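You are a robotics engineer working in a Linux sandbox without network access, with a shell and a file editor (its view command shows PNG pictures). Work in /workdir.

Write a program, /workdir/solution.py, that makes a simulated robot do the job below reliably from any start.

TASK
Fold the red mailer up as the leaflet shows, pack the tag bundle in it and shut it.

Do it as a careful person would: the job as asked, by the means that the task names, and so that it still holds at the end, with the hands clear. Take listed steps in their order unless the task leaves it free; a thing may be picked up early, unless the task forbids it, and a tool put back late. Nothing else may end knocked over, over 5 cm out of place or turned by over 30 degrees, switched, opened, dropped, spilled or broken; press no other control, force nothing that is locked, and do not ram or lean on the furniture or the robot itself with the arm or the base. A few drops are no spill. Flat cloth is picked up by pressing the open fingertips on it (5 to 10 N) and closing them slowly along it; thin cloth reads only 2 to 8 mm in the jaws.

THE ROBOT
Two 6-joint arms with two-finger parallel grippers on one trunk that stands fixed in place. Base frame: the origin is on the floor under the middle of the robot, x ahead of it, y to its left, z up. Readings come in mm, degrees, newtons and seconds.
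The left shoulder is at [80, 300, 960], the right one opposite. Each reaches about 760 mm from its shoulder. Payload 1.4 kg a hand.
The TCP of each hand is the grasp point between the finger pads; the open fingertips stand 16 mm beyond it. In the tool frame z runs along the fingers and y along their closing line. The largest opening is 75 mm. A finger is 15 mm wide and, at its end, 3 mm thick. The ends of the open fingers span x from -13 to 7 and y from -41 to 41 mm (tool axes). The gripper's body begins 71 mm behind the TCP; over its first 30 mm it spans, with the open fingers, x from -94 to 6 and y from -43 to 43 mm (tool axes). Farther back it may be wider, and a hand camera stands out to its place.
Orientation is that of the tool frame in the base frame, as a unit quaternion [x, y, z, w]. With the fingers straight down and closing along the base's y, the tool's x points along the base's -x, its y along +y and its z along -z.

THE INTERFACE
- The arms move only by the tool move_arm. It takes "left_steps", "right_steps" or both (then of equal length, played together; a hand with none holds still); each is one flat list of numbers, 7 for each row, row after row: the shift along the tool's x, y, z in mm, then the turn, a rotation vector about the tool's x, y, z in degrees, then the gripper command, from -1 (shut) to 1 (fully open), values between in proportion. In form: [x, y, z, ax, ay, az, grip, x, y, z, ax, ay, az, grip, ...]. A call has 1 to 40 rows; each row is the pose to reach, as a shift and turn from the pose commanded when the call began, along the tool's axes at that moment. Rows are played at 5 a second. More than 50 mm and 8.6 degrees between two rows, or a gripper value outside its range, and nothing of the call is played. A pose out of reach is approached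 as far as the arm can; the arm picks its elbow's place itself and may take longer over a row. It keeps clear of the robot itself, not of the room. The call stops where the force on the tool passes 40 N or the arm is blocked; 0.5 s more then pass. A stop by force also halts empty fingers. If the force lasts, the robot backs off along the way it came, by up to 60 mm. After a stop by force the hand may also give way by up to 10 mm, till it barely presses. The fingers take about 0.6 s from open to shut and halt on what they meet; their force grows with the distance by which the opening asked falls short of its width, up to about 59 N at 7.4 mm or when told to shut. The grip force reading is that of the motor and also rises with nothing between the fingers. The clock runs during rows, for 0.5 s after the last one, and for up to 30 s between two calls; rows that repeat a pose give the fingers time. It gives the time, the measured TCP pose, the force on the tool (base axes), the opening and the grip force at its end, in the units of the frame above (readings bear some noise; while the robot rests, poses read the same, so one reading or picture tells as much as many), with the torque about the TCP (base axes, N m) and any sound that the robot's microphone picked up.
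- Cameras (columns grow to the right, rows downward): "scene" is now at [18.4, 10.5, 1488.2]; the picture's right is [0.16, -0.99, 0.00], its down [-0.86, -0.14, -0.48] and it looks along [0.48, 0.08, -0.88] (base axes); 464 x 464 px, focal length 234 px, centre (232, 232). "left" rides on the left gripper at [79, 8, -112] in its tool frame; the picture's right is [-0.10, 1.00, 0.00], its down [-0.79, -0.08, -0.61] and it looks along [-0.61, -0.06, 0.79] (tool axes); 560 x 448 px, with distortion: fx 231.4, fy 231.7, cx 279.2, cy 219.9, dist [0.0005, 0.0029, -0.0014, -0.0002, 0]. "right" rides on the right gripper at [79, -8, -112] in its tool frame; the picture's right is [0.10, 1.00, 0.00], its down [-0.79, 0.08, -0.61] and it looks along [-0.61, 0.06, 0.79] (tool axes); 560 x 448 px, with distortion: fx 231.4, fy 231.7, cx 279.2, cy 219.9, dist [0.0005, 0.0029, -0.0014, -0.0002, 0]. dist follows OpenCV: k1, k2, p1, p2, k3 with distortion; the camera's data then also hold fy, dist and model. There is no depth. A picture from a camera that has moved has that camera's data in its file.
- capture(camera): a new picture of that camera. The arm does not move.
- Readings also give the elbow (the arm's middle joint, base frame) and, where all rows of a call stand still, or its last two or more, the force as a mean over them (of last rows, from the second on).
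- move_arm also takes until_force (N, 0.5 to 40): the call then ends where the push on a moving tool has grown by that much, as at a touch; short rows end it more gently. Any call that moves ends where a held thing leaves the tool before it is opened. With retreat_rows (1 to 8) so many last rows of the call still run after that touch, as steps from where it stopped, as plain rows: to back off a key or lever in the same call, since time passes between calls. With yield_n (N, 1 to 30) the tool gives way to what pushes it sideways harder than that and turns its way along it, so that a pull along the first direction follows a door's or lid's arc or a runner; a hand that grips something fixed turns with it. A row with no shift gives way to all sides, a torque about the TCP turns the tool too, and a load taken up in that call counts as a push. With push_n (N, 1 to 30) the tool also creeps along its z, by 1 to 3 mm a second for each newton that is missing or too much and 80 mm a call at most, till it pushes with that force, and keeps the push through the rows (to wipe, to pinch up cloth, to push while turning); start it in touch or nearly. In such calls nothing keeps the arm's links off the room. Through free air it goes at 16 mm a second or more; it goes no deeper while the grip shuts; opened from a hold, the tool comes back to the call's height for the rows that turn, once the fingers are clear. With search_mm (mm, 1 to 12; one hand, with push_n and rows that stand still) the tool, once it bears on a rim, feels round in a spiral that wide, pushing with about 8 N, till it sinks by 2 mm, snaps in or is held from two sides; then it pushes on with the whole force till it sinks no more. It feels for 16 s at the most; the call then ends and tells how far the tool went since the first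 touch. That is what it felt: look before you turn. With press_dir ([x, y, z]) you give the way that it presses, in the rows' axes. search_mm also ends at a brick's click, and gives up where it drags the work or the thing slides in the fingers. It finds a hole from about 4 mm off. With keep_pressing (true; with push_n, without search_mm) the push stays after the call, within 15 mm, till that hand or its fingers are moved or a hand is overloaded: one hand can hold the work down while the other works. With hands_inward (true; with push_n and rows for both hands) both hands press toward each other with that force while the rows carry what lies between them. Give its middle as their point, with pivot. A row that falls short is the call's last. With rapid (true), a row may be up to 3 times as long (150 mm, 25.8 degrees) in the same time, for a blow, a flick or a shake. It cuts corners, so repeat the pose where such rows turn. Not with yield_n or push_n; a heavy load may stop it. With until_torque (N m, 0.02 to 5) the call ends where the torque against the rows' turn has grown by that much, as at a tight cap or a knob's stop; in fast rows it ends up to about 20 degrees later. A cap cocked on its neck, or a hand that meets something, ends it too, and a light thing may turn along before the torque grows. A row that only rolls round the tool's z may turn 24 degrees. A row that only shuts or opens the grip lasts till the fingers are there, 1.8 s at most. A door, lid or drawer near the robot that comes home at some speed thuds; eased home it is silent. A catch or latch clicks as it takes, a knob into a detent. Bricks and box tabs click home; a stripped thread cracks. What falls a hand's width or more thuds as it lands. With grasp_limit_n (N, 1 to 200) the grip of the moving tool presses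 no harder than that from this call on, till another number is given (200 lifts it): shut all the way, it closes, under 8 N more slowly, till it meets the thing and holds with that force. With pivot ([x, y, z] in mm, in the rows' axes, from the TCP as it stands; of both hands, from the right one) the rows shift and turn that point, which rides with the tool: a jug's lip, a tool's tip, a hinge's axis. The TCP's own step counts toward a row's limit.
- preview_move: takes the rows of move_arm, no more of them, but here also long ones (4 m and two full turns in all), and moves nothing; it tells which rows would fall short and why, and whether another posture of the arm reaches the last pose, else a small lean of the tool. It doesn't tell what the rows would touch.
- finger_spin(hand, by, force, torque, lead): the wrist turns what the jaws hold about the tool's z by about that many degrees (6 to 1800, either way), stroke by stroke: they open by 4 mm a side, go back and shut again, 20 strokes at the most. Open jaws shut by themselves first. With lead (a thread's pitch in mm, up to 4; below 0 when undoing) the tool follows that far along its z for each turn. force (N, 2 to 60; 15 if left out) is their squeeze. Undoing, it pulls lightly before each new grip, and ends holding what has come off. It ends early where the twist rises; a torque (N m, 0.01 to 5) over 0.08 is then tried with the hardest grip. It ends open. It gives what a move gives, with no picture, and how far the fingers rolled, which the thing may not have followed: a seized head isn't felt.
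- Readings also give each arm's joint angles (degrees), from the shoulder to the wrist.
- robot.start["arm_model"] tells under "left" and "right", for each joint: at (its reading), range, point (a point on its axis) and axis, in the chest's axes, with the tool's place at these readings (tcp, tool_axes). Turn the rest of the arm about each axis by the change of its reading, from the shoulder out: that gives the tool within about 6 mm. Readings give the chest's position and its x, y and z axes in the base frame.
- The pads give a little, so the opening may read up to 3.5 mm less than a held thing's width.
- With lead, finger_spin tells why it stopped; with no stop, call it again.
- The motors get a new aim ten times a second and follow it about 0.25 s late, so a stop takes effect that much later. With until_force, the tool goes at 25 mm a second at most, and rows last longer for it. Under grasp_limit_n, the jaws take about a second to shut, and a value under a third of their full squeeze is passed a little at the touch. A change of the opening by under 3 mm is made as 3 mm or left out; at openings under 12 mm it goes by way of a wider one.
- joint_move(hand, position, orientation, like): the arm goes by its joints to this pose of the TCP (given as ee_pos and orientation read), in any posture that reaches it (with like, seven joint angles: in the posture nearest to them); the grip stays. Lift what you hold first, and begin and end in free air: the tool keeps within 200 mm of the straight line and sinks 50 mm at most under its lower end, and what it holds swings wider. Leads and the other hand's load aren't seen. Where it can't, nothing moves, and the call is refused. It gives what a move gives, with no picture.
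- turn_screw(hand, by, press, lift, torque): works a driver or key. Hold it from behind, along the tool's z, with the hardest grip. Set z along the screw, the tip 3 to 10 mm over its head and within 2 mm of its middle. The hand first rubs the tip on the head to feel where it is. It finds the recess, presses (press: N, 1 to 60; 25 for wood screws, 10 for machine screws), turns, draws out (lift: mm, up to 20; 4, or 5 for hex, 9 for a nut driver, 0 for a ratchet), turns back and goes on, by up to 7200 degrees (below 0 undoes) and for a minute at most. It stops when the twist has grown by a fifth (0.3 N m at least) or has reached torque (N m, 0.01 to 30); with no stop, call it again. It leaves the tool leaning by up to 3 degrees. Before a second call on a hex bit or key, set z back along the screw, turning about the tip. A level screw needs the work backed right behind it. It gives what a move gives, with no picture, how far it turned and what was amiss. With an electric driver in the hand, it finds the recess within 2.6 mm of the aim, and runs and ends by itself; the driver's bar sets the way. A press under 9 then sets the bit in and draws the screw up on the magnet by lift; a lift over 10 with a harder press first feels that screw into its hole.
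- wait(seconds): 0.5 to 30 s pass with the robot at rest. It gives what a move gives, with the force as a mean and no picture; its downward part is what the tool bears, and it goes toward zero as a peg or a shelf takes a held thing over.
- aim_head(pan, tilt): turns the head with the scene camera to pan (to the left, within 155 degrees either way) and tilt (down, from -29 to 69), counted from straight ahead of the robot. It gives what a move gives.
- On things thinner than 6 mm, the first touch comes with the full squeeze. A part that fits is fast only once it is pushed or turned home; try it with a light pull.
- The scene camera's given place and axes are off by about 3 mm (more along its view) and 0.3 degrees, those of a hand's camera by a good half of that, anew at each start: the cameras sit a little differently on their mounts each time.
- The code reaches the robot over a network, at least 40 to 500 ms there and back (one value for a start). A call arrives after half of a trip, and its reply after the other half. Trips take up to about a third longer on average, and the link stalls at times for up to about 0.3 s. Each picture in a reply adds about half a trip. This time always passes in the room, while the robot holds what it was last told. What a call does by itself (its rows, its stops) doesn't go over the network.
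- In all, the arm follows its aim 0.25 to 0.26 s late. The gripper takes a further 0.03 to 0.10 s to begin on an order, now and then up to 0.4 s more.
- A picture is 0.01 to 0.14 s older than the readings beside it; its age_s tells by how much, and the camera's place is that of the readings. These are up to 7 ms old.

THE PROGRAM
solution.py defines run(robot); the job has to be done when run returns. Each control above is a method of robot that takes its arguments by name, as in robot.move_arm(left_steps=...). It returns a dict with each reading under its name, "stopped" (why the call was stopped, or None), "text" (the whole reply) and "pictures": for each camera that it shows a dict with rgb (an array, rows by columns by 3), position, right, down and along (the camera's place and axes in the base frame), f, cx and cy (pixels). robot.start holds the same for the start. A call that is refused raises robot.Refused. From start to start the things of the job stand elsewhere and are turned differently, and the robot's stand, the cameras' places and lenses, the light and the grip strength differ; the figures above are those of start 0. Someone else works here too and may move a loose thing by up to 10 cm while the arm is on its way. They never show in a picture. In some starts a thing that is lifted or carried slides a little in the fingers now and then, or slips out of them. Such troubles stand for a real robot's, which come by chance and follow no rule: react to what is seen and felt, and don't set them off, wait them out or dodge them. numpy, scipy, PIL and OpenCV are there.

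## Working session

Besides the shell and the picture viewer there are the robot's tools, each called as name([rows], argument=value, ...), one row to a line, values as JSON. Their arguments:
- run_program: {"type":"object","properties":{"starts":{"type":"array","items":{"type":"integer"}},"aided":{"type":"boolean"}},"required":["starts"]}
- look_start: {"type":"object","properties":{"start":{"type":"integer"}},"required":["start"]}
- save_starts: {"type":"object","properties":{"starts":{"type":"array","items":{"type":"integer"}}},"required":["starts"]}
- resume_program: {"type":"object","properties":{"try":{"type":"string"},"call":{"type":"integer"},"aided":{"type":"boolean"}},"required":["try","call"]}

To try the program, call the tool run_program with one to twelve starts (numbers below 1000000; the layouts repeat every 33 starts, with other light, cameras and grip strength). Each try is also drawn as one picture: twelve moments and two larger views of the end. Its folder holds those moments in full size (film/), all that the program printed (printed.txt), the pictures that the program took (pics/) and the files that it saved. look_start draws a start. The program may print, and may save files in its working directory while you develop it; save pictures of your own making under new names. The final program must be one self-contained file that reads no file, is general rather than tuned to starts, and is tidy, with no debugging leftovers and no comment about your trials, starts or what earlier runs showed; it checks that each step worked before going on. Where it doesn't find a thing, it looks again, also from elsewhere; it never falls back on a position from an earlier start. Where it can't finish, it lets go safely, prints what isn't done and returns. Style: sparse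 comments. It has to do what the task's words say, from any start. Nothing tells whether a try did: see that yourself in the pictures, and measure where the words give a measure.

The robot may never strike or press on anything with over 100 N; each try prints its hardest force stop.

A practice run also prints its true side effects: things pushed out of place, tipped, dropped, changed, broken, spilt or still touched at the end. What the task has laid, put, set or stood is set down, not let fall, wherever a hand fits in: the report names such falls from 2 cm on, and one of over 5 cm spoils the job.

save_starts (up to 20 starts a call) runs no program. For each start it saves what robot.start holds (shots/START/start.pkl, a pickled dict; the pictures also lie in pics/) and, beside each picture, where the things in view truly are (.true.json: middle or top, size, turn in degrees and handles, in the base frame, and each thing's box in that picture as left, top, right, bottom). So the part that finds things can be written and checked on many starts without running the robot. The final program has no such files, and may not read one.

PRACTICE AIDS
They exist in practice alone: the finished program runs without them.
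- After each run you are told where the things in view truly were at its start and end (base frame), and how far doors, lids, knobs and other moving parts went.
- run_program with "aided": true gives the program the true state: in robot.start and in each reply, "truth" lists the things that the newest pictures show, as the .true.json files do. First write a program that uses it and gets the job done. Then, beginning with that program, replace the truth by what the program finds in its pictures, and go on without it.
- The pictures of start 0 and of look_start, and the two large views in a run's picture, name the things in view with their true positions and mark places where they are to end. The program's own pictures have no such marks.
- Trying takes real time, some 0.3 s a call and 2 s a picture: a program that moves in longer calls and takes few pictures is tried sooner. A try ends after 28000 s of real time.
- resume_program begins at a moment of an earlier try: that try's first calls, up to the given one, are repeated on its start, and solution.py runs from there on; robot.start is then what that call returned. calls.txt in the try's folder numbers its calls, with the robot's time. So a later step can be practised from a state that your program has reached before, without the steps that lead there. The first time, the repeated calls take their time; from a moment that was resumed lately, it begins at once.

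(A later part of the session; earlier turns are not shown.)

```bash
cd /workdir && cat dev/x1.py mk.sh && cat dev/b_model.py && sed -n 150,265p dev/c_view.py
```

```text
USE_TRUTH=False; ONCE=False; PEEK=False
#!/bin/bash
# mk.sh X.py [state.pk]
cd /workdir; cat dev/[a-m]_*.py > lib.py; cat lib.py dev/dbg.py > solution.py
if [ -n "$2" ]; then echo "STATE='$(base64 -w0 $2)'" >> solution.py; fi
cat "$1" >> solution.py; python3 -m py_compile solution.py


# ---------------------------------------------------------------- the mailer
# Its frame: origin on the table under the middle of the bottom, u along the box, v toward the lid, z up.

CARD = 1.6
SIDE, TOP, INNER, END = 80.8, 127.8, 132.55, 178.0
WALL, RIM, LID, TUCK, TIP = 46.0, 92.7, 93.1, 182.7, 223.9
EAR, WING = 78.4, 72.4


def both_sides(half):
    return half + [(-u, v) for u, v in half[::-1] if u]


def build_panels():
    """name: (parent, point on the crease, its direction, outline when flat)."""
    notch = [(0, -82), (5.5, -83.4), (9.3, -87), (10.8, -RIM)]
    ear = [(EAR, 47.8), (116, 47.8), (120.1, 52), (120.1, 75.3), (95.2, 90.2), (EAR, 91.2)]
    wing = [(WING, 95), (81.4, 96.7), (92.4, 104.8), (102.8, 118.1), (111.2, 132.9), (111.2, 164.2), (WING, 177.8)]
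    tuck = [(68.3, TUCK), (68.3, 203.4), (66, 213), (57.6, 221.2), (48.5, TIP)]
    panels = {
        'bottom': (None, None, None, both_sides([(SIDE, -WALL), (SIDE, WALL)])),
        'front': ('bottom', (0, -WALL), (-1, 0), both_sides(notch + [(EAR, -RIM), (EAR, -WALL)])),
        'back': ('bottom', (0, WALL), (1, 0), both_sides([(EAR, WALL), (EAR, LID)])),
        'lid': ('back', (0, LID), (1, 0), both_sides([(WING, LID), (WING, TUCK)])),
        'tuck': ('lid', (0, TUCK), (1, 0), both_sides(tuck)),
    }
    for s in (-1, 1):
        for name, parent, u, outline in (
                ('outer', 'bottom', SIDE, [(SIDE, -46.4), (TOP, -46.4), (TOP, 46.4), (SIDE, 46.4)]),
                ('top', ('outer', s), TOP, [(TOP, -43.8), (INNER, -43.5), (INNER, 43.5), (TOP, 43.8)]),
                ('inner', ('top', s), INNER, [(INNER, -43.5), (END, -40.7), (END, 40.7), (INNER, 43.5)]),
                ('front ear', 'front', EAR, [(u, -v) for u, v in ear[::-1]]),
                ('back ear', 'back', EAR, ear),
                ('wing', 'lid', WING, wing)):
            panels[name, s] = (parent, (s * u, 0), (0, -s), [(s * u, v) for u, v in outline[::s]])
    return panels


PANELS = build_panels()
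CREASES = [name for name in PANELS if name != 'bottom']


class Mailer:
    """Where the mailer stands and how far each crease is folded."""

    def __init__(self, place, angles=None):
        self.place = np.array(place, float)  # x, y, turn of u
        self.angles = {**dict.fromkeys(CREASES, 0.0), **(angles or {})}
        self.R = spin([0, 0, self.place[2]])
        self.origin = vec(self.place[0], self.place[1], TABLE)
        self.poses = {'bottom': (self.R, self.origin)}

    def but(self, angles):
        return Mailer(self.place, {**self.angles, **angles})

    def at_place(self, place):
        return Mailer(place, self.angles)

    def pose(self, name):
        if name not in self.poses:
            parent, at, axis, _ = PANELS[name]
            R, t = self.pose(parent)
            Q, at = spin(vec(*axis, 0) * self.angles[name]), vec(*at, CARD / 2)
            self.poses[name] = R @ Q, t + R @ (at - Q @ at)
        return self.poses[name]

    def at(self, u, v, z=0.0, on='bottom'):
        R, t = self.pose(on)
        return t + R @ vec(u, v, z)

    def way(self, u, v, z=0.0, on='bottom'):
        return self.pose(on)[0] @ vec(u, v, z)

    def local(self, p, on='bottom'):
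        R, t = self.pose(on)
        return (p - t) @ R

    def corners(self, name):
        R, t = self.pose(name)
        return OUTLINES[name] @ R.T + t


OUTLINES = {name: np.array([(u, v, CARD / 2) for u, v in panel[3]]) for name, panel in PANELS.items()}


def panel_grid(outline, step=11):
    low, high = outline.min(0), outline.max(0)
    inner = [(u, v, CARD / 2) for u in np.arange(low[0] + 2, high[0], step) for v in np.arange(low[1] + 2, high[1], step)
             if cv2.pointPolygonTest(outline[:, :2].astype(np.float32), (u, v), False) > 0]
    rim = [a + (b - a) * t for a, b in zip(outline, np.roll(outline, -1, axis=0))
           for t in np.linspace(0, 1, int(np.linalg.norm(b - a) / step) + 1, endpoint=False)]
    return np.array(inner + rim)


GRIDS = {name: panel_grid(outline) for name, outline in OUTLINES.items()}


def card_points(box, skip=(), only=PANELS):
    return np.vstack([GRIDS[name] @ box.pose(name)[0].T + box.pose(name)[1] for name in only if name not in skip])


class Bundle:
    SIZE = vec(105, 55, 22)

    def __init__(self, place):
        self.place = np.array(place, float)  # x, y, turn of its long side
        self.R, self.origin = spin([0, 0, self.place[2]]), vec(*self.place[:2], TABLE)

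    def like(self, other):
        """The same, with its turn counted so that it is nearest to another's."""
        return Bundle((*self.place[:2], other.place[2] + (self.place[2] - other.place[2] + 90) % 180 - 90))

    def points(self):
        grid = np.mgrid[-0.5:0.5:9j, -0.5:0.5:5j, 0:1:3j].reshape(3, -1).T
        return grid * self.SIZE @ self.R.T + self.origin

    def gap(self, points):
        """How far the nearest of some points is from it, seen from above."""
        beyond = np.abs((points - self.origin) @ self.R)[:, :2] - self.SIZE[:2] / 2
        return (np.linalg.norm(np.maximum(beyond, 0), axis=1) + np.minimum(beyond.max(1), 0)).min()


class Table:
    def __init__(self, front, right, left, leaflet):
        self.front, self.right, self.left, self.leaflet = front, right, left, leaflet

    def margin(self, p):
        return min(p[0] - self.front, p[1] - self.right, self.left - p[1])

    def leaflet_gap(self, points):
        height = points[:, 2] - TABLE
        return np.max([self.leaflet[0] + 0.35 * height - points[:, 0], self.leaflet[1] - points[:, 1], height - 320], axis=0).min()
    def __init__(self, views, guess, doubt, reaches=(24, 24, 16, 16, 10, 6, 4, 3, 2)):
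        size = len(doubt)
        prior = np.diag(1 / np.concatenate([doubt] + [[*np.repeat(view.doubt, 3), 0.3] for view in views]) ** 2)
        x, self.guess, self.mailer, self.views = np.zeros(len(prior)), guess, guess, list(views)
        for reach in reaches:
            H, pull, misses = prior.copy(), -prior @ x, []
            for k, view in enumerate(self.views):
                panel, P, px, n = outline(view, self.mailer)
                if len(P) < 3:
                    continue
                span = max(min(reach, int(reach * 1.6 * view.focal[0] / np.linalg.norm(P.mean(0) - view.position))), 2)
                miss = edge_offsets(view, px, n, span) - x[size + 7 * k + 6]
                ok = np.isfinite(miss)
                J = np.zeros((ok.sum(), len(x)))
                J[:, :size], J[:, size + 7 * k:size + 7 * k + 7] = slopes(view, self.mailer, panel[ok], P[ok], n[ok])
                scale = max(span / 4, 0.6)
                weight = 1 / (scale ** 2 + miss[ok] ** 2)
                H += J.T * weight @ J
                pull += J.T * weight @ miss[ok]
                misses += list(miss)
            x += np.linalg.solve(H, pull)
            self.mailer = Mailer(guess.place + x[:3], {name: guess.angles[name] + d for name, d in zip(CREASES, x[3:size])})
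            self.views = [view.nudged(x[size + 7 * k:]) for k, view in enumerate(views)]
        self.spread = np.linalg.inv(H)
        self.matched = int((np.abs(misses) < 1.2).sum())
        self.share = self.matched / max(len(misses), 1)

    def merit(self):
        """The red area that the fitted mailer explains, less the other area that it claims, weighted by the outline's match."""
        pieces = [card_points(self.mailer, only=[name]) for name in PANELS]
        return (1 + self.share) * sum((view.paint(pieces) * view.votes(view.red)).sum() * np.sum((self.mailer.origin - view.position) ** 2)
                                      / view.focal.prod() for view in self.views)


def doubts(place=(8, 8, 5), loose=()):
    return np.r_[place, [15 if name in loose else 2 if loose else 0.1 for name in CREASES]]


def best_match(image, stamp, turns):
    """Row, column and turn at which a stamp covers most of an image's votes, with that sum."""
    best = -np.inf, None
    for turn in turns:
        score = cv2.filter2D(image, -1, stamp(turn), borderType=cv2.BORDER_CONSTANT)
        best = max(best, (score.max(), (*np.unravel_index(score.argmax(), score.shape), turn)), key=lambda x: x[0])
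    return best


def stamp_of(pieces, step, radius, rim=0):
    size = int(radius / step)
    stamp = np.zeros((2 * size + 1, 2 * size + 1), np.uint8)
    for piece in pieces:
        cv2.fillConvexPoly(stamp, cv2.convexHull(np.round((piece[:, 1::-1] / step + size) * 8).astype(np.int32)), 1, shift=3)
    around = cv2.dilate(stamp, np.ones((3, 3), np.uint8), iterations=int(rim / step)) - stamp
    return stamp.astype(np.float32) - around


def search_mailer(view, mailer, step=4):
    """The place anywhere on the table that suits a mailer, folded as this one, best."""
    xs, ys = np.arange(0, 1000, step), np.arange(-550, 750, step)
    # a shut box looks much the same either way round
    most = 85 if mailer.angles['lid'] > 45 and mailer.angles['back'] > 75 else 180

    def stamp(turn):
        turned = Mailer((*mailer.place[:2], turn), mailer.angles)
        rays = [turned.corners(name) - view.position for name in PANELS]
        return stamp_of([view.position + ray * (TABLE - view.position[2]) / ray[:, 2:] - turned.origin for ray in rays], step, 300)
    i, j, turn = best_match(view.from_above(view.votes(view.red), xs, ys), stamp, mailer.place[2] + np.arange(-most, most, 5))[1]
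    return Mailer((xs[i], ys[j], turn), mailer.angles)


GREEN_PATCHES = [np.array([(a, b, 0) for a, b in corners], float) for corners in (
    ((8, -27), (39, -27), (52, -14), (52, 14), (39, 27), (8, 27)), ((-52, -27), (-27, -27), (-27, 27), (-52, 27)))]


def search_bundle(view, near=None):
    """The bundle by the two green patches on its top, anywhere or near where it has lain; None if it doesn't show."""
    r, g, b = np.moveaxis(view.smooth, -1, 0)
    green = np.clip((g / (r + 2) - 0.94) * 6, 0, 1) * np.clip((g / (b + 2) - 1.03) * 10, 0, 1) * (view.hidden == 0)
    xs, ys, turns, flips = np.arange(150, 1000, 3), np.arange(-550, 650, 3), np.arange(-180, 180, 6), (0, 180)
    if near is not None:
        xs, ys = (middle + np.arange(-190, 190, 3) for middle in near.place[:2])
        turns, flips = near.place[2] + np.arange(-84, 85, 6), (0,)
    for step in (3, 1):
        top = view.from_above(green, xs, ys, TABLE + Bundle.SIZE[2])
        size = 2 * int(7 / step) + 1
        top = cv2.morphologyEx(top, cv2.MORPH_CLOSE, cv2.getStructuringElement(cv2.MORPH_ELLIPSE, (size, size)))
        score, (i, j, turn) = best_match(top, lambda t: stamp_of([p @ spin([0, 0, t]).T for p in GREEN_PATCHES], step, 72, 9), turns)
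        place = xs[i], ys[j], turn
        xs, ys = place[0] + np.arange(-90, 90), place[1] + np.arange(-90, 90)
        turns = [turn + flip + d for flip in flips for d in np.arange(-9, 10, 1.5)]
    return Bundle(place) if score > 1800 else None


def search_table(view, on):
    """The table's edges and the front right corner of the leaflet; on is a spot on the table."""
    xs, ys = np.arange(120, 1000, 2), np.arange(-600, 900, 2)
    r, g, b, red, hidden = (view.from_above(x, xs, ys) for x in (*np.moveaxis(view.smooth, -1, 0), view.red, view.hidden))
    known = cv2.erode(((red + hidden < 0.1) & (r > 0)).astype(np.uint8), np.ones((5, 5), np.uint8)) > 0
    light, tint = np.log(r + g + 10), (r - b) / (r + 5)
    near = np.outer(np.abs(xs - on[0] - 50) < 110, np.abs(ys - on[1]) < 220) & known
    light, tint = light - np.median(light[near]), tint - np.median(tint[near])
    wood = np.clip(1.5 - np.abs(light) / 0.16 - np.abs(tint) / 0.08, -1, 1) * known

    def ends(votes, middle):
        total = np.cumsum(votes)
        return total[:middle].argmin(), middle + total[middle:].argmax()
    right, left = ends(wood[np.abs(xs - on[0] - 40) < 80].sum(0), np.searchsorted(ys, on[1]))
    front = ends(wood[:, right:left].sum(1), np.searchsorted(xs, on[0]))[0]
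    steps = (np.clip(np.roll(light, -2, 0) - np.roll(light, 2, 0), -0.3, 0.3) * known)[:, right:left].sum(1)
    front += steps[max(front - 6, 0):front + 7].argmax() - min(front, 6)
    pale = ((tint < -0.15) & (light > -0.45) & known).astype(np.uint8)
    pale[:front + 125] = pale[front + 265:] = pale[:, :right + 8] = pale[:, left - 8:] = 0
    _, labels, stats, _ = cv2.connectedComponentsWithStats(cv2.dilate(pale, np.ones((5, 5), np.uint8)))
    i, j = np.nonzero(pale * np.isin(labels, 1 + np.flatnonzero(stats[1:, cv2.CC_STAT_AREA] > 1200)))
    leaflet = vec(xs[i.min()], ys[j.min()]) if len(i) else vec(xs[front] + 360, ys[right])
    return Table(xs[front], ys[right], ys[left], leaflet)
```

```bash
cd /workdir && cat dev/dbg.py && cat dev/zst.py && ./mk.sh dev/x1.py && python3 sheet.py 118_start1019 038_scene 039_scene 043_scene 050_scene 055_scene 062_scene 069_scene 076_scene 081_scene 088_scene 098_scene 099_scene -c 4 -s 1.0 -r 20,60,400,400
```

```text
import builtins, pickle, time, traceback, base64
np.set_printoptions(precision=1, suppress=True, linewidth=200)
_out = open('out.txt', 'w')
def print(*a):
    builtins.print(*a, file=_out, flush=True)
TN = {'front wall':'front','back wall':'back','lid':'lid','tuck flap':'tuck'}
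for _s,_n in ((-1,'left'),(1,'right')):
    for _a,_b in (('outer wall','outer'),('wall top','top'),('inner wall','inner'),('front ear','front ear'),('back ear','back ear'),('lid wing','wing')): TN[f'{_n} {_a}']=(_b,_s)
PIV={'front':(0,-46),'back':(0,46),'lid':(0,93.1),'tuck':(0,182.7)}
for _s in(-1,1): PIV.update({('outer',_s):(_s*80.8,0),('top',_s):(_s*127.8,0),('inner',_s):(_s*132.55,0),('front ear',_s):(_s*78.4,-70),('back ear',_s):(_s*78.4,70),('wing',_s):(_s*72.4,137.1)})
def short(n): return n if isinstance(n,str) else 'LR'[n[1]>0]+''.join(w[0] for w in n[0].split())
def fmt(ang,only=None): return ' '.join(f'{short(k)}={ang[k]:.0f}' for k in CREASES if k in ang and abs(ang[k])>0.9 and (only is None or k in only))
class Spy:
    def __init__(self, robot):
        self.robot=robot; self.start=robot.start; self.Refused=robot.Refused; self.n=0; self.ang={}; self.m=None; self.t=0; self.bundle=None; self.tilt=0; self.z=741; self.seen={}; self.piv={}; self.place=None; self.shots=0
        self.note(robot.start)
    def note(self,r):
        self.t=r.get('time',self.t); tr=r.get('truth') or []; self.truth=tr
        for t in tr:
            nm=t['name'].replace('red mailer ','')
            if nm in TN: self.seen[TN[nm]]=t['now']; self.piv[TN[nm]]=t['pivot']
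            if nm=='tag bundle': self.bundle=t
            if t['name']=='red mailer': self.place=np.array([*t['centre'][:2],t['yaw']]); self.tilt=t['tilt']; self.z=t['centre'][2]
        for t in tr:
            for sd,nm in ((-1,'left'),(1,'right')):
                if t['name']==f'red mailer {nm} inner wall' and ('top',sd) not in self.seen and abs(self.seen.get(('outer',sd),self.ang.get(('outer',sd),0)))<5:
                    self.seen['top',sd]=float(np.degrees(np.arcsin(np.clip((t['centre'][2]-741)/27.5,-1,1)))-t['now']*0.83)
        self.ang.update(self.seen); self.m=None
    def true(self,base=None):
        if self.place is None and not self.piv: return None
        ang={**(base.angles if base else self.ang),**self.seen}; x0=self.place if self.place is not None else base.place; w=1 if self.place is not None else 0.01
        def f(x):
            m=Mailer(x,ang); return np.concatenate([w*(x-x0)]+[(m.at(*PIV[k],0.8,on=k)-p)[:2] for k,p in self.piv.items() if PANELS[k][0]=='bottom' or PANELS[k][0] in self.piv])
        return Mailer(least_squares(f,x0,loss='soft_l1').x,ang)
    def __getattr__(self,name):
        def call(**kw):
            r=getattr(self.robot,name)(**kw); self.n+=1
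            if name!='capture': self.seen={}; self.piv={}; self.place=None
            if name=='capture': self.note(r); self.last=r['pictures'][kw['camera']]
            else: self.t=r.get('time',self.t)
            extra=[l for l in r['text'].split('\n') if not l.startswith(('left_','right_','time','chest','head','left joints','right joints','taken','every row','stops so far'))]
            if extra and name!='capture': print('   !',self.n,extra)
            if name=='capture' and 'heard' in r['text']: print('   ! capture',self.n,[l for l in extra if 'heard' in l]); self.M.heard+=r['text']
            return r
        return call
def pushing(self, tip=POINT):
    p, R, axes, points = fk(self.hand, self.q)
    weight = 1 / vec(1.3, 1.5, 1.5, 0.1, 0.1, 0.1)
    A = levers(axes, points, p + R @ tip) * weight[:, None]
    return np.linalg.lstsq(A, np.radians(self.sent - self.q) * STIFF * weight, rcond=None)[0]
Arm.pushing=pushing
def show(M,h,tag='',tip=None):
    arm=M.arms[h]; m=M.box; a=arm.actual(arm.aim.tip if tip is None else tip)
    print(f"{M.robot.n} {tag} {h[0]} at{m.local(a.p)} err{(a.p-arm.aim.p)@m.R} push{arm.pushing(a.tip)@m.R} F{-arm.force@m.R} w{arm.width}")
def packv(v):
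    return dict(jpg=cv2.imencode('.png',v.rgb.astype(np.uint8))[1],hidden=np.packbits(v.hidden),position=v.position,axes=v.axes,focal=v.focal,centre=v.centre,dist=v.dist,camera=v.camera,mount=v.mount)
def dplace(a,b): d=a-b; d[2]=wrap(d[2]); return d
USE_TRUTH=False; PEEK=True; SAVE=True; STOP=99; ONCE=False
class Dev(Job):
    first=0; step=0; offset=np.zeros(3)
    def who(self): return next(f.name for f in traceback.extract_stack()[::-1] if f.name not in('who','saw','see','confirm','peek','bundled','troubled'))
    def saw(self,views,guesses,doubt,fit):
        S=self.robot; t=S.true(fit.mailer); t=self.t=t and t.at_place(t.place+self.offset); m=fit.mailer
        if SAVE: pickle.dump(dict(views=[packv(v) for v in views],place=self.box.place,angles=self.box.angles,guesses=guesses,doubt=doubt,loose=set(self.loose),true=t and t.place,seen=dict(S.seen),fit=(m.place,m.angles),who=self.who(),step=self.step),open(f'see{S.n:03d}.pk','wb'))
        ang=' '.join(f"{short(k)}={m.angles[k]:.0f}"+(f"/{S.seen[k]:.0f}" if k in S.seen and abs(S.seen[k]-m.angles[k])>4 else '' if k in S.seen else '?') for k in CREASES if k in self.loose or (k in S.seen and abs(S.seen[k]-m.angles[k])>6))
        print(f" {S.n} {self.who()} {''.join(v.camera[0] for v in views)} {m.place.round()} e{dplace(m.place,t.place) if t else ''} {fit.share:.2f}/{fit.matched} {ang}"+(f' tilt{S.tilt}' if S.tilt>1 else ''))
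    def override(self):
        if USE_TRUTH and self.t and self.ready:
            if apart(self.t,self.box)>6: self.box=self.box.at_place(self.t.place); print('   PLACE FIXED')
            fix={k:a for k,a in self.robot.seen.items() if k in self.loose and abs(a-self.box.angles[k])>8}
            if fix: self.box=self.box.but(fix); print('   FIXED',fmt(fix))
    def peek(self,*a):
        if not PEEK: return
        S=self.robot; S.capture(camera='scene')
        for h in HANDS:
            if not self.parked(h) and np.linalg.norm(self.arms[h].aim.push)<15: S.capture(camera=h); show(self,h,'   '+self.who())
        print('       ',S.place,fmt(S.seen,self.loose))
    def stocked(self,view):
        S=self.robot; T=self.table; t=S.true(self.box)
        print(f' {S.n} stock',self.box.place,t and dplace(self.box.place,t.place),'table',T.front,T.right,T.left,T.leaflet)
        if t: self.offset=dplace(self.box.place,t.place)
        self.bundled()
    def bundled(self):
        b,t=self.bundle,self.robot.bundle
        print(f'   {self.robot.n} bundle',b and b.place,t and b and dplace(b.place,np.array([*t['centre'][:2],t['yaw']])+self.offset),t and (t['centre'],t['tilt']))
    def find_bundle(self):
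        b=super().find_bundle(); self.bundled(); return b
    def sighted(self,view,fit):
        self.marks=getattr(self,'marks','')+f' {view.camera[0]}{fit.share:.2f}/{fit.matched}/{np.linalg.norm(fit.views[0].position-view.position):.0f}'
    def adjusted(self,solved):
        print('   sights',self.marks,'cost',round(solved.cost,1),'n',len(solved.fun),'shift',solved.x[40:]); self.marks=''
    def troubled(self):
        print('   ',self.robot.n,' < '.join(f'{f.name}:{f.lineno}' for f in traceback.extract_tb(__import__('sys').exc_info()[2])[::-1]),getattr(self,'gaps',''))
        if ONCE: raise RuntimeError('stop')
    def crashed(self): raise
    def skipped(self,k,name):
        if k<self.first or k>STOP: return True
        self.step=k; print(f'== {k} {name} call {self.robot.n} t={self.robot.t:.0f} cpu={time.process_time():.0f}'); self.keep(k)
    def keep(self,k):
        T=self.table
        pickle.dump(dict(arms={h:(a.cal,a.sent,vars(a.aim)) for h,a in self.arms.items()},box=self.box and (self.box.place,self.box.angles),bundle=self.bundle and self.bundle.place,table=T and (T.front,T.right,T.left,T.leaflet),
            more=dict(first=k,offset=self.offset,loose=self.loose,scene_error=self.scene_error,ready=self.ready,packed=self.packed),n=self.robot.n),open(f'state{k}.pk','wb'))
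    def restore(self):
        st=pickle.loads(base64.b64decode(STATE))
        for h,(cal,sent,aim) in st['arms'].items():
            a=self.arms[h]; a.cal=cal; a.sent=sent; a.aim=Aim(**aim)
        self.box=Mailer(*st['box']); self.bundle=None if st['bundle'] is None else Bundle(st['bundle']); self.table=Table(*st['table']); vars(self).update(st['more']); self.robot.n=st['n']
def main(M,S): print('left:',M.work())
def run(robot):
    S=Spy(robot); M=S.M=Dev(S)
    try:
        if 'STATE' in globals(): M.restore()
        main(M,S)
    except Exception:
        print('' if ONCE and 'RuntimeError: stop' in traceback.format_exc() else traceback.format_exc()[-900:])
    print(f'== end call {S.n} t={S.t:.0f} cpu={time.process_time():.0f}')
import sys,pickle; sys.path.insert(0,'/workdir'); sys.path.insert(0,'/workdir/dev')
from dry import *
np.set_printoptions(precision=1, suppress=True, linewidth=200)
def state(path):
    i=int(path.split('start')[1].split('/')[0])%33; M=Dry(Fake(i)); M.i=i; M.log=[]; M.low={}; M.name=''; st=pickle.load(open(path,'rb'))
    for h,(cal,sent,aim) in st['arms'].items():
        a=M.arms[h]; a.cal=cal; a.sent=sent; a.aim=Aim(**aim); p,R=fk(h,sent)[:2]; M.robot.r[h+'_ee_pos']=p; M.robot.r[h+'_orientation']=Rotation.from_matrix(R).as_quat(); a.read(M.robot.r)
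    M.box=Mailer(*st['box']); M.bundle=None if st['bundle'] is None else Bundle(st['bundle']); M.table=Table(*st['table']); vars(M).update(st['more']); return M
```

View /workdir/v/a.png

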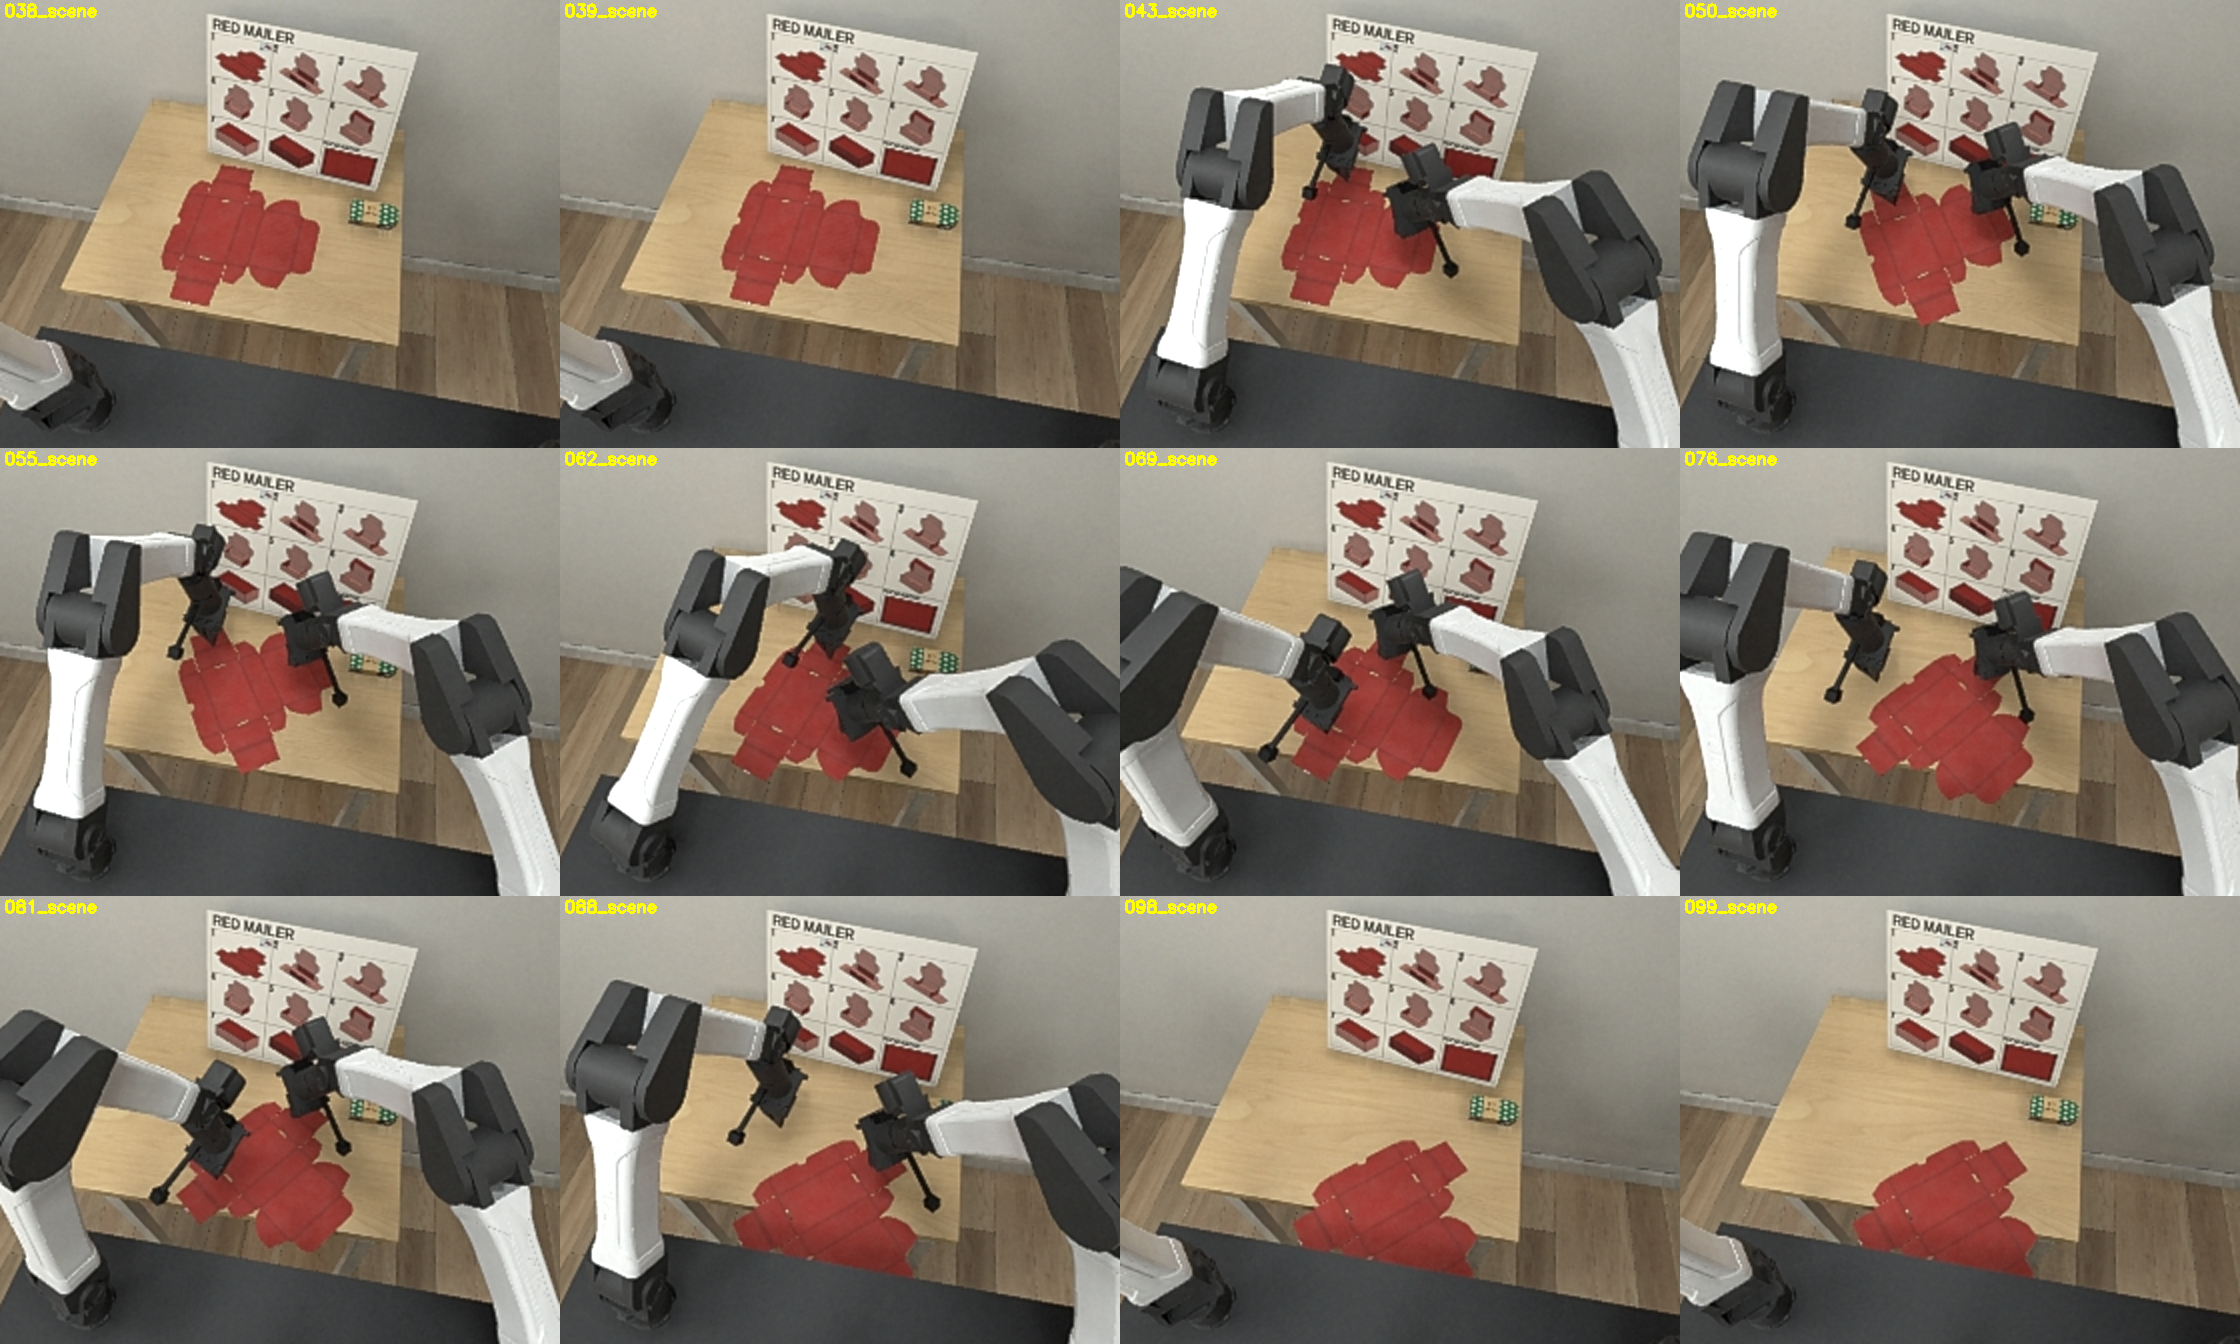

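run_program(starts=[1019,951], aided=true)

```text
start 1019: the program ran to its end; ended at 164 s after 101 calls; force stops 0; side effects: tag mailer left inner is still touched; picture: runs/119_start1019/film.png
truly, at the start (base frame, mm): red mailer middle [463.0, 235.0, 741.0], turned 177.0 degrees; tag bundle middle [509.0, -85.0, 751.0], turned 156.0 degrees; red mailer inside top [462.0, 231.0, 742.0], turned 177.0 degrees; red mailer right inner wall middle [307.0, 243.0, 741.0], turned to 0.0 degrees (shut 90.0, open 0.0); red mailer right wall top middle [332.0, 242.0, 741.0], turned to -0.0 degrees (shut 90.0, open 0.0); red mailer right outer wall middle [358.0, 241.0, 741.0], turned to -0.0 degrees (shut 90.0, open 0.0); red mailer right back ear middle [361.0, 173.0, 741.0], turned to 0.0 degrees (shut 90.0, open 0.0); red mailer right front ear middle [368.0, 308.0, 741.0], turned to -0.0 degrees (shut 90.0, open 0.0); red mailer right lid wing middle [366.0, 101.0, 741.0], turned to 0.0 degrees (shut 90.0, open 0.0); red mailer back wall middle [459.0, 166.0, 741.0], turned to -0.0 degrees (shut 90.0, open 0.0); red mailer front wall middle [466.0, 304.0, 741.0], turned to 0.0 degrees (shut 90.0, open 0.0); red mailer lid middle [456.0, 98.0, 741.0], turned to -0.0 degrees (shut 90.0, open 0.0); red mailer tuck flap middle [452.0, 32.0, 741.0], turned to -0.0 degrees (shut 90.0, open 0.0); red mailer left outer wall middle [567.0, 230.0, 741.0], turned to -0.0 degrees (shut 90.0, open 0.0); red mailer left back ear middle [557.0, 163.0, 741.0], turned to 0.0 degrees (shut 90.0, open 0.0); red mailer left front ear middle [564.0, 298.0, 741.0], turned to -0.0 degrees (shut 90.0, open 0.0)
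truly, at the end (base frame, mm): red mailer middle [157.0, 16.0, 213.0], turned 31.0 degrees; tag bundle middle [552.0, -104.0, 751.0], turned -90.0 degrees
truly, parts that move: red mailer right inner wall turns from 90 (shut) to 0 (open) degrees: 0 at the start, 0 to 0 on the way, -0 at the end; red mailer right wall top turns from 90 (shut) to 0 (open) degrees: -0 at the start, -0 to 0.2 on the way, 0.2 at the end; red mailer right outer wall turns from 90 (shut) to 0 (open) degrees: -0 at the start, -0.1 to 0.1 on the way, -0.1 at the end; red mailer right back ear turns from 90 (shut) to 0 (open) degrees: 0 at the start, 0 to 0.1 on the way, 0.1 at the end; red mailer right front ear turns from 90 (shut) to 0 (open) degrees: -0 at the start, -0 to -0 on the way, -0 at the end; red mailer right lid wing turns from 90 (shut) to 0 (open) degrees: 0 at the start, 0 to 0.1 on the way, 0.1 at the end; red mailer back wall turns from 90 (shut) to 0 (open) degrees: -0 at the start, -0 to -0 on the way, 0 at the end; red mailer front wall turns from 90 (shut) to 0 (open) degrees: 0 at the start, 0 to 0.1 on the way, 0 at the end

start 951: the program ran to its end; ended at 810 s after 475 calls; force stops 0; side effects: none; picture: runs/119_start951/film.png
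truly, at the start (base frame, mm): red mailer middle [359.0, 238.0, 741.0], turned -46.0 degrees; tag bundle middle [430.0, -114.0, 751.0], turned 21.0 degrees; red mailer inside top [362.0, 241.0, 742.0], turned -46.0 degrees; red mailer left lid wing middle [398.0, 399.0, 741.0], turned to 0.0 degrees (shut 90.0, open 0.0); red mailer left back ear middle [341.0, 356.0, 741.0], turned to 0.0 degrees (shut 90.0, open 0.0); red mailer left outer wall middle [287.0, 314.0, 741.0], turned to -0.0 degrees (shut 90.0, open 0.0); red mailer lid middle [459.0, 333.0, 741.0], turned to -0.0 degrees (shut 90.0, open 0.0); red mailer back wall middle [409.0, 286.0, 741.0], turned to -0.0 degrees (shut 90.0, open 0.0); red mailer left wall top middle [269.0, 332.0, 741.0], turned to -0.0 degrees (shut 90.0, open 0.0); red mailer left inner wall middle [252.0, 351.0, 741.0], turned to -0.0 degrees (shut 90.0, open 0.0); red mailer tuck flap middle [506.0, 378.0, 741.0], turned to -0.0 degrees (shut 90.0, open 0.0); red mailer right front ear middle [378.0, 121.0, 741.0], turned to -0.0 degrees (shut 90.0, open 0.0); red mailer left front ear middle [243.0, 262.0, 741.0], turned to -0.0 degrees (shut 90.0, open 0.0); red mailer front wall middle [309.0, 190.0, 741.0], turned to 0.0 degrees (shut 90.0, open 0.0); red mailer right lid wing middle [522.0, 270.0, 741.0], turned to 0.0 degrees (shut 90.0, open 0.0); red mailer right back ear middle [476.0, 214.0, 741.0], turned to 0.0 degrees (shut 90.0, open 0.0)
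truly, at the end (base frame, mm): red mailer middle [386.0, 131.0, 741.0], turned -103.0 degrees; tag bundle middle [279.0, -156.0, 751.0], turned 89.0 degrees; red mailer inside top [390.0, 131.0, 742.0], turned -103.0 degrees; red mailer left inner wall middle [420.0, 283.0, 742.0], turned to 0.2 degrees (shut 90.0, open 0.0); red mailer left front ear middle [367.0, 215.0, 769.0], turned to 93.3 degrees (shut 90.0, open 0.0); red mailer left outer wall middle [409.0, 233.0, 741.0], turned to 0.8 degrees (shut 90.0, open 0.0); red mailer left back ear middle [448.0, 198.0, 770.0], turned to 88.9 degrees (shut 90.0, open 0.0); red mailer front wall middle [332.0, 144.0, 762.0], turned to 65.9 degrees (shut 90.0, open 0.0); red mailer left lid wing middle [519.0, 193.0, 801.0], turned to 0.1 degrees (shut 90.0, open 0.0)
truly, parts that move: red mailer left lid wing turns from 90 (shut) to 0 (open) degrees: 0 at the start, 0 to 0.2 on the way, 0.1 at the end; red mailer left back ear turns from 90 (shut) to 0 (open) degrees: 0 at the start, -4.1 to 130.8 on the way, 88.9 at the end; red mailer left outer wall turns from 90 (shut) to 0 (open) degrees: -0 at the start, -0 to 2.5 on the way, 0.8 at the end; red mailer lid turns from 90 (shut) to 0 (open) degrees: -0 at the start, -44.8 to 46.8 on the way, -16.6 at the end; red mailer back wall turns from 90 (shut) to 0 (open) degrees: -0 at the start, -0 to 140.7 on the way, 48.6 at the end; red mailer left wall top turns from 90 (shut) to 0 (open) degrees: -0 at the start, -0.2 to 0.2 on the way, -0.2 at the end; red mailer left inner wall turns from 90 (shut) to 0 (open) degrees: -0 at the start, -0 to 0.2 on the way, 0.2 at the end; red mailer tuck flap turns from 90 (shut) to 0 (open) degrees: -0 at the start, -0 to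 5.2 on the way, 1 at the end
```

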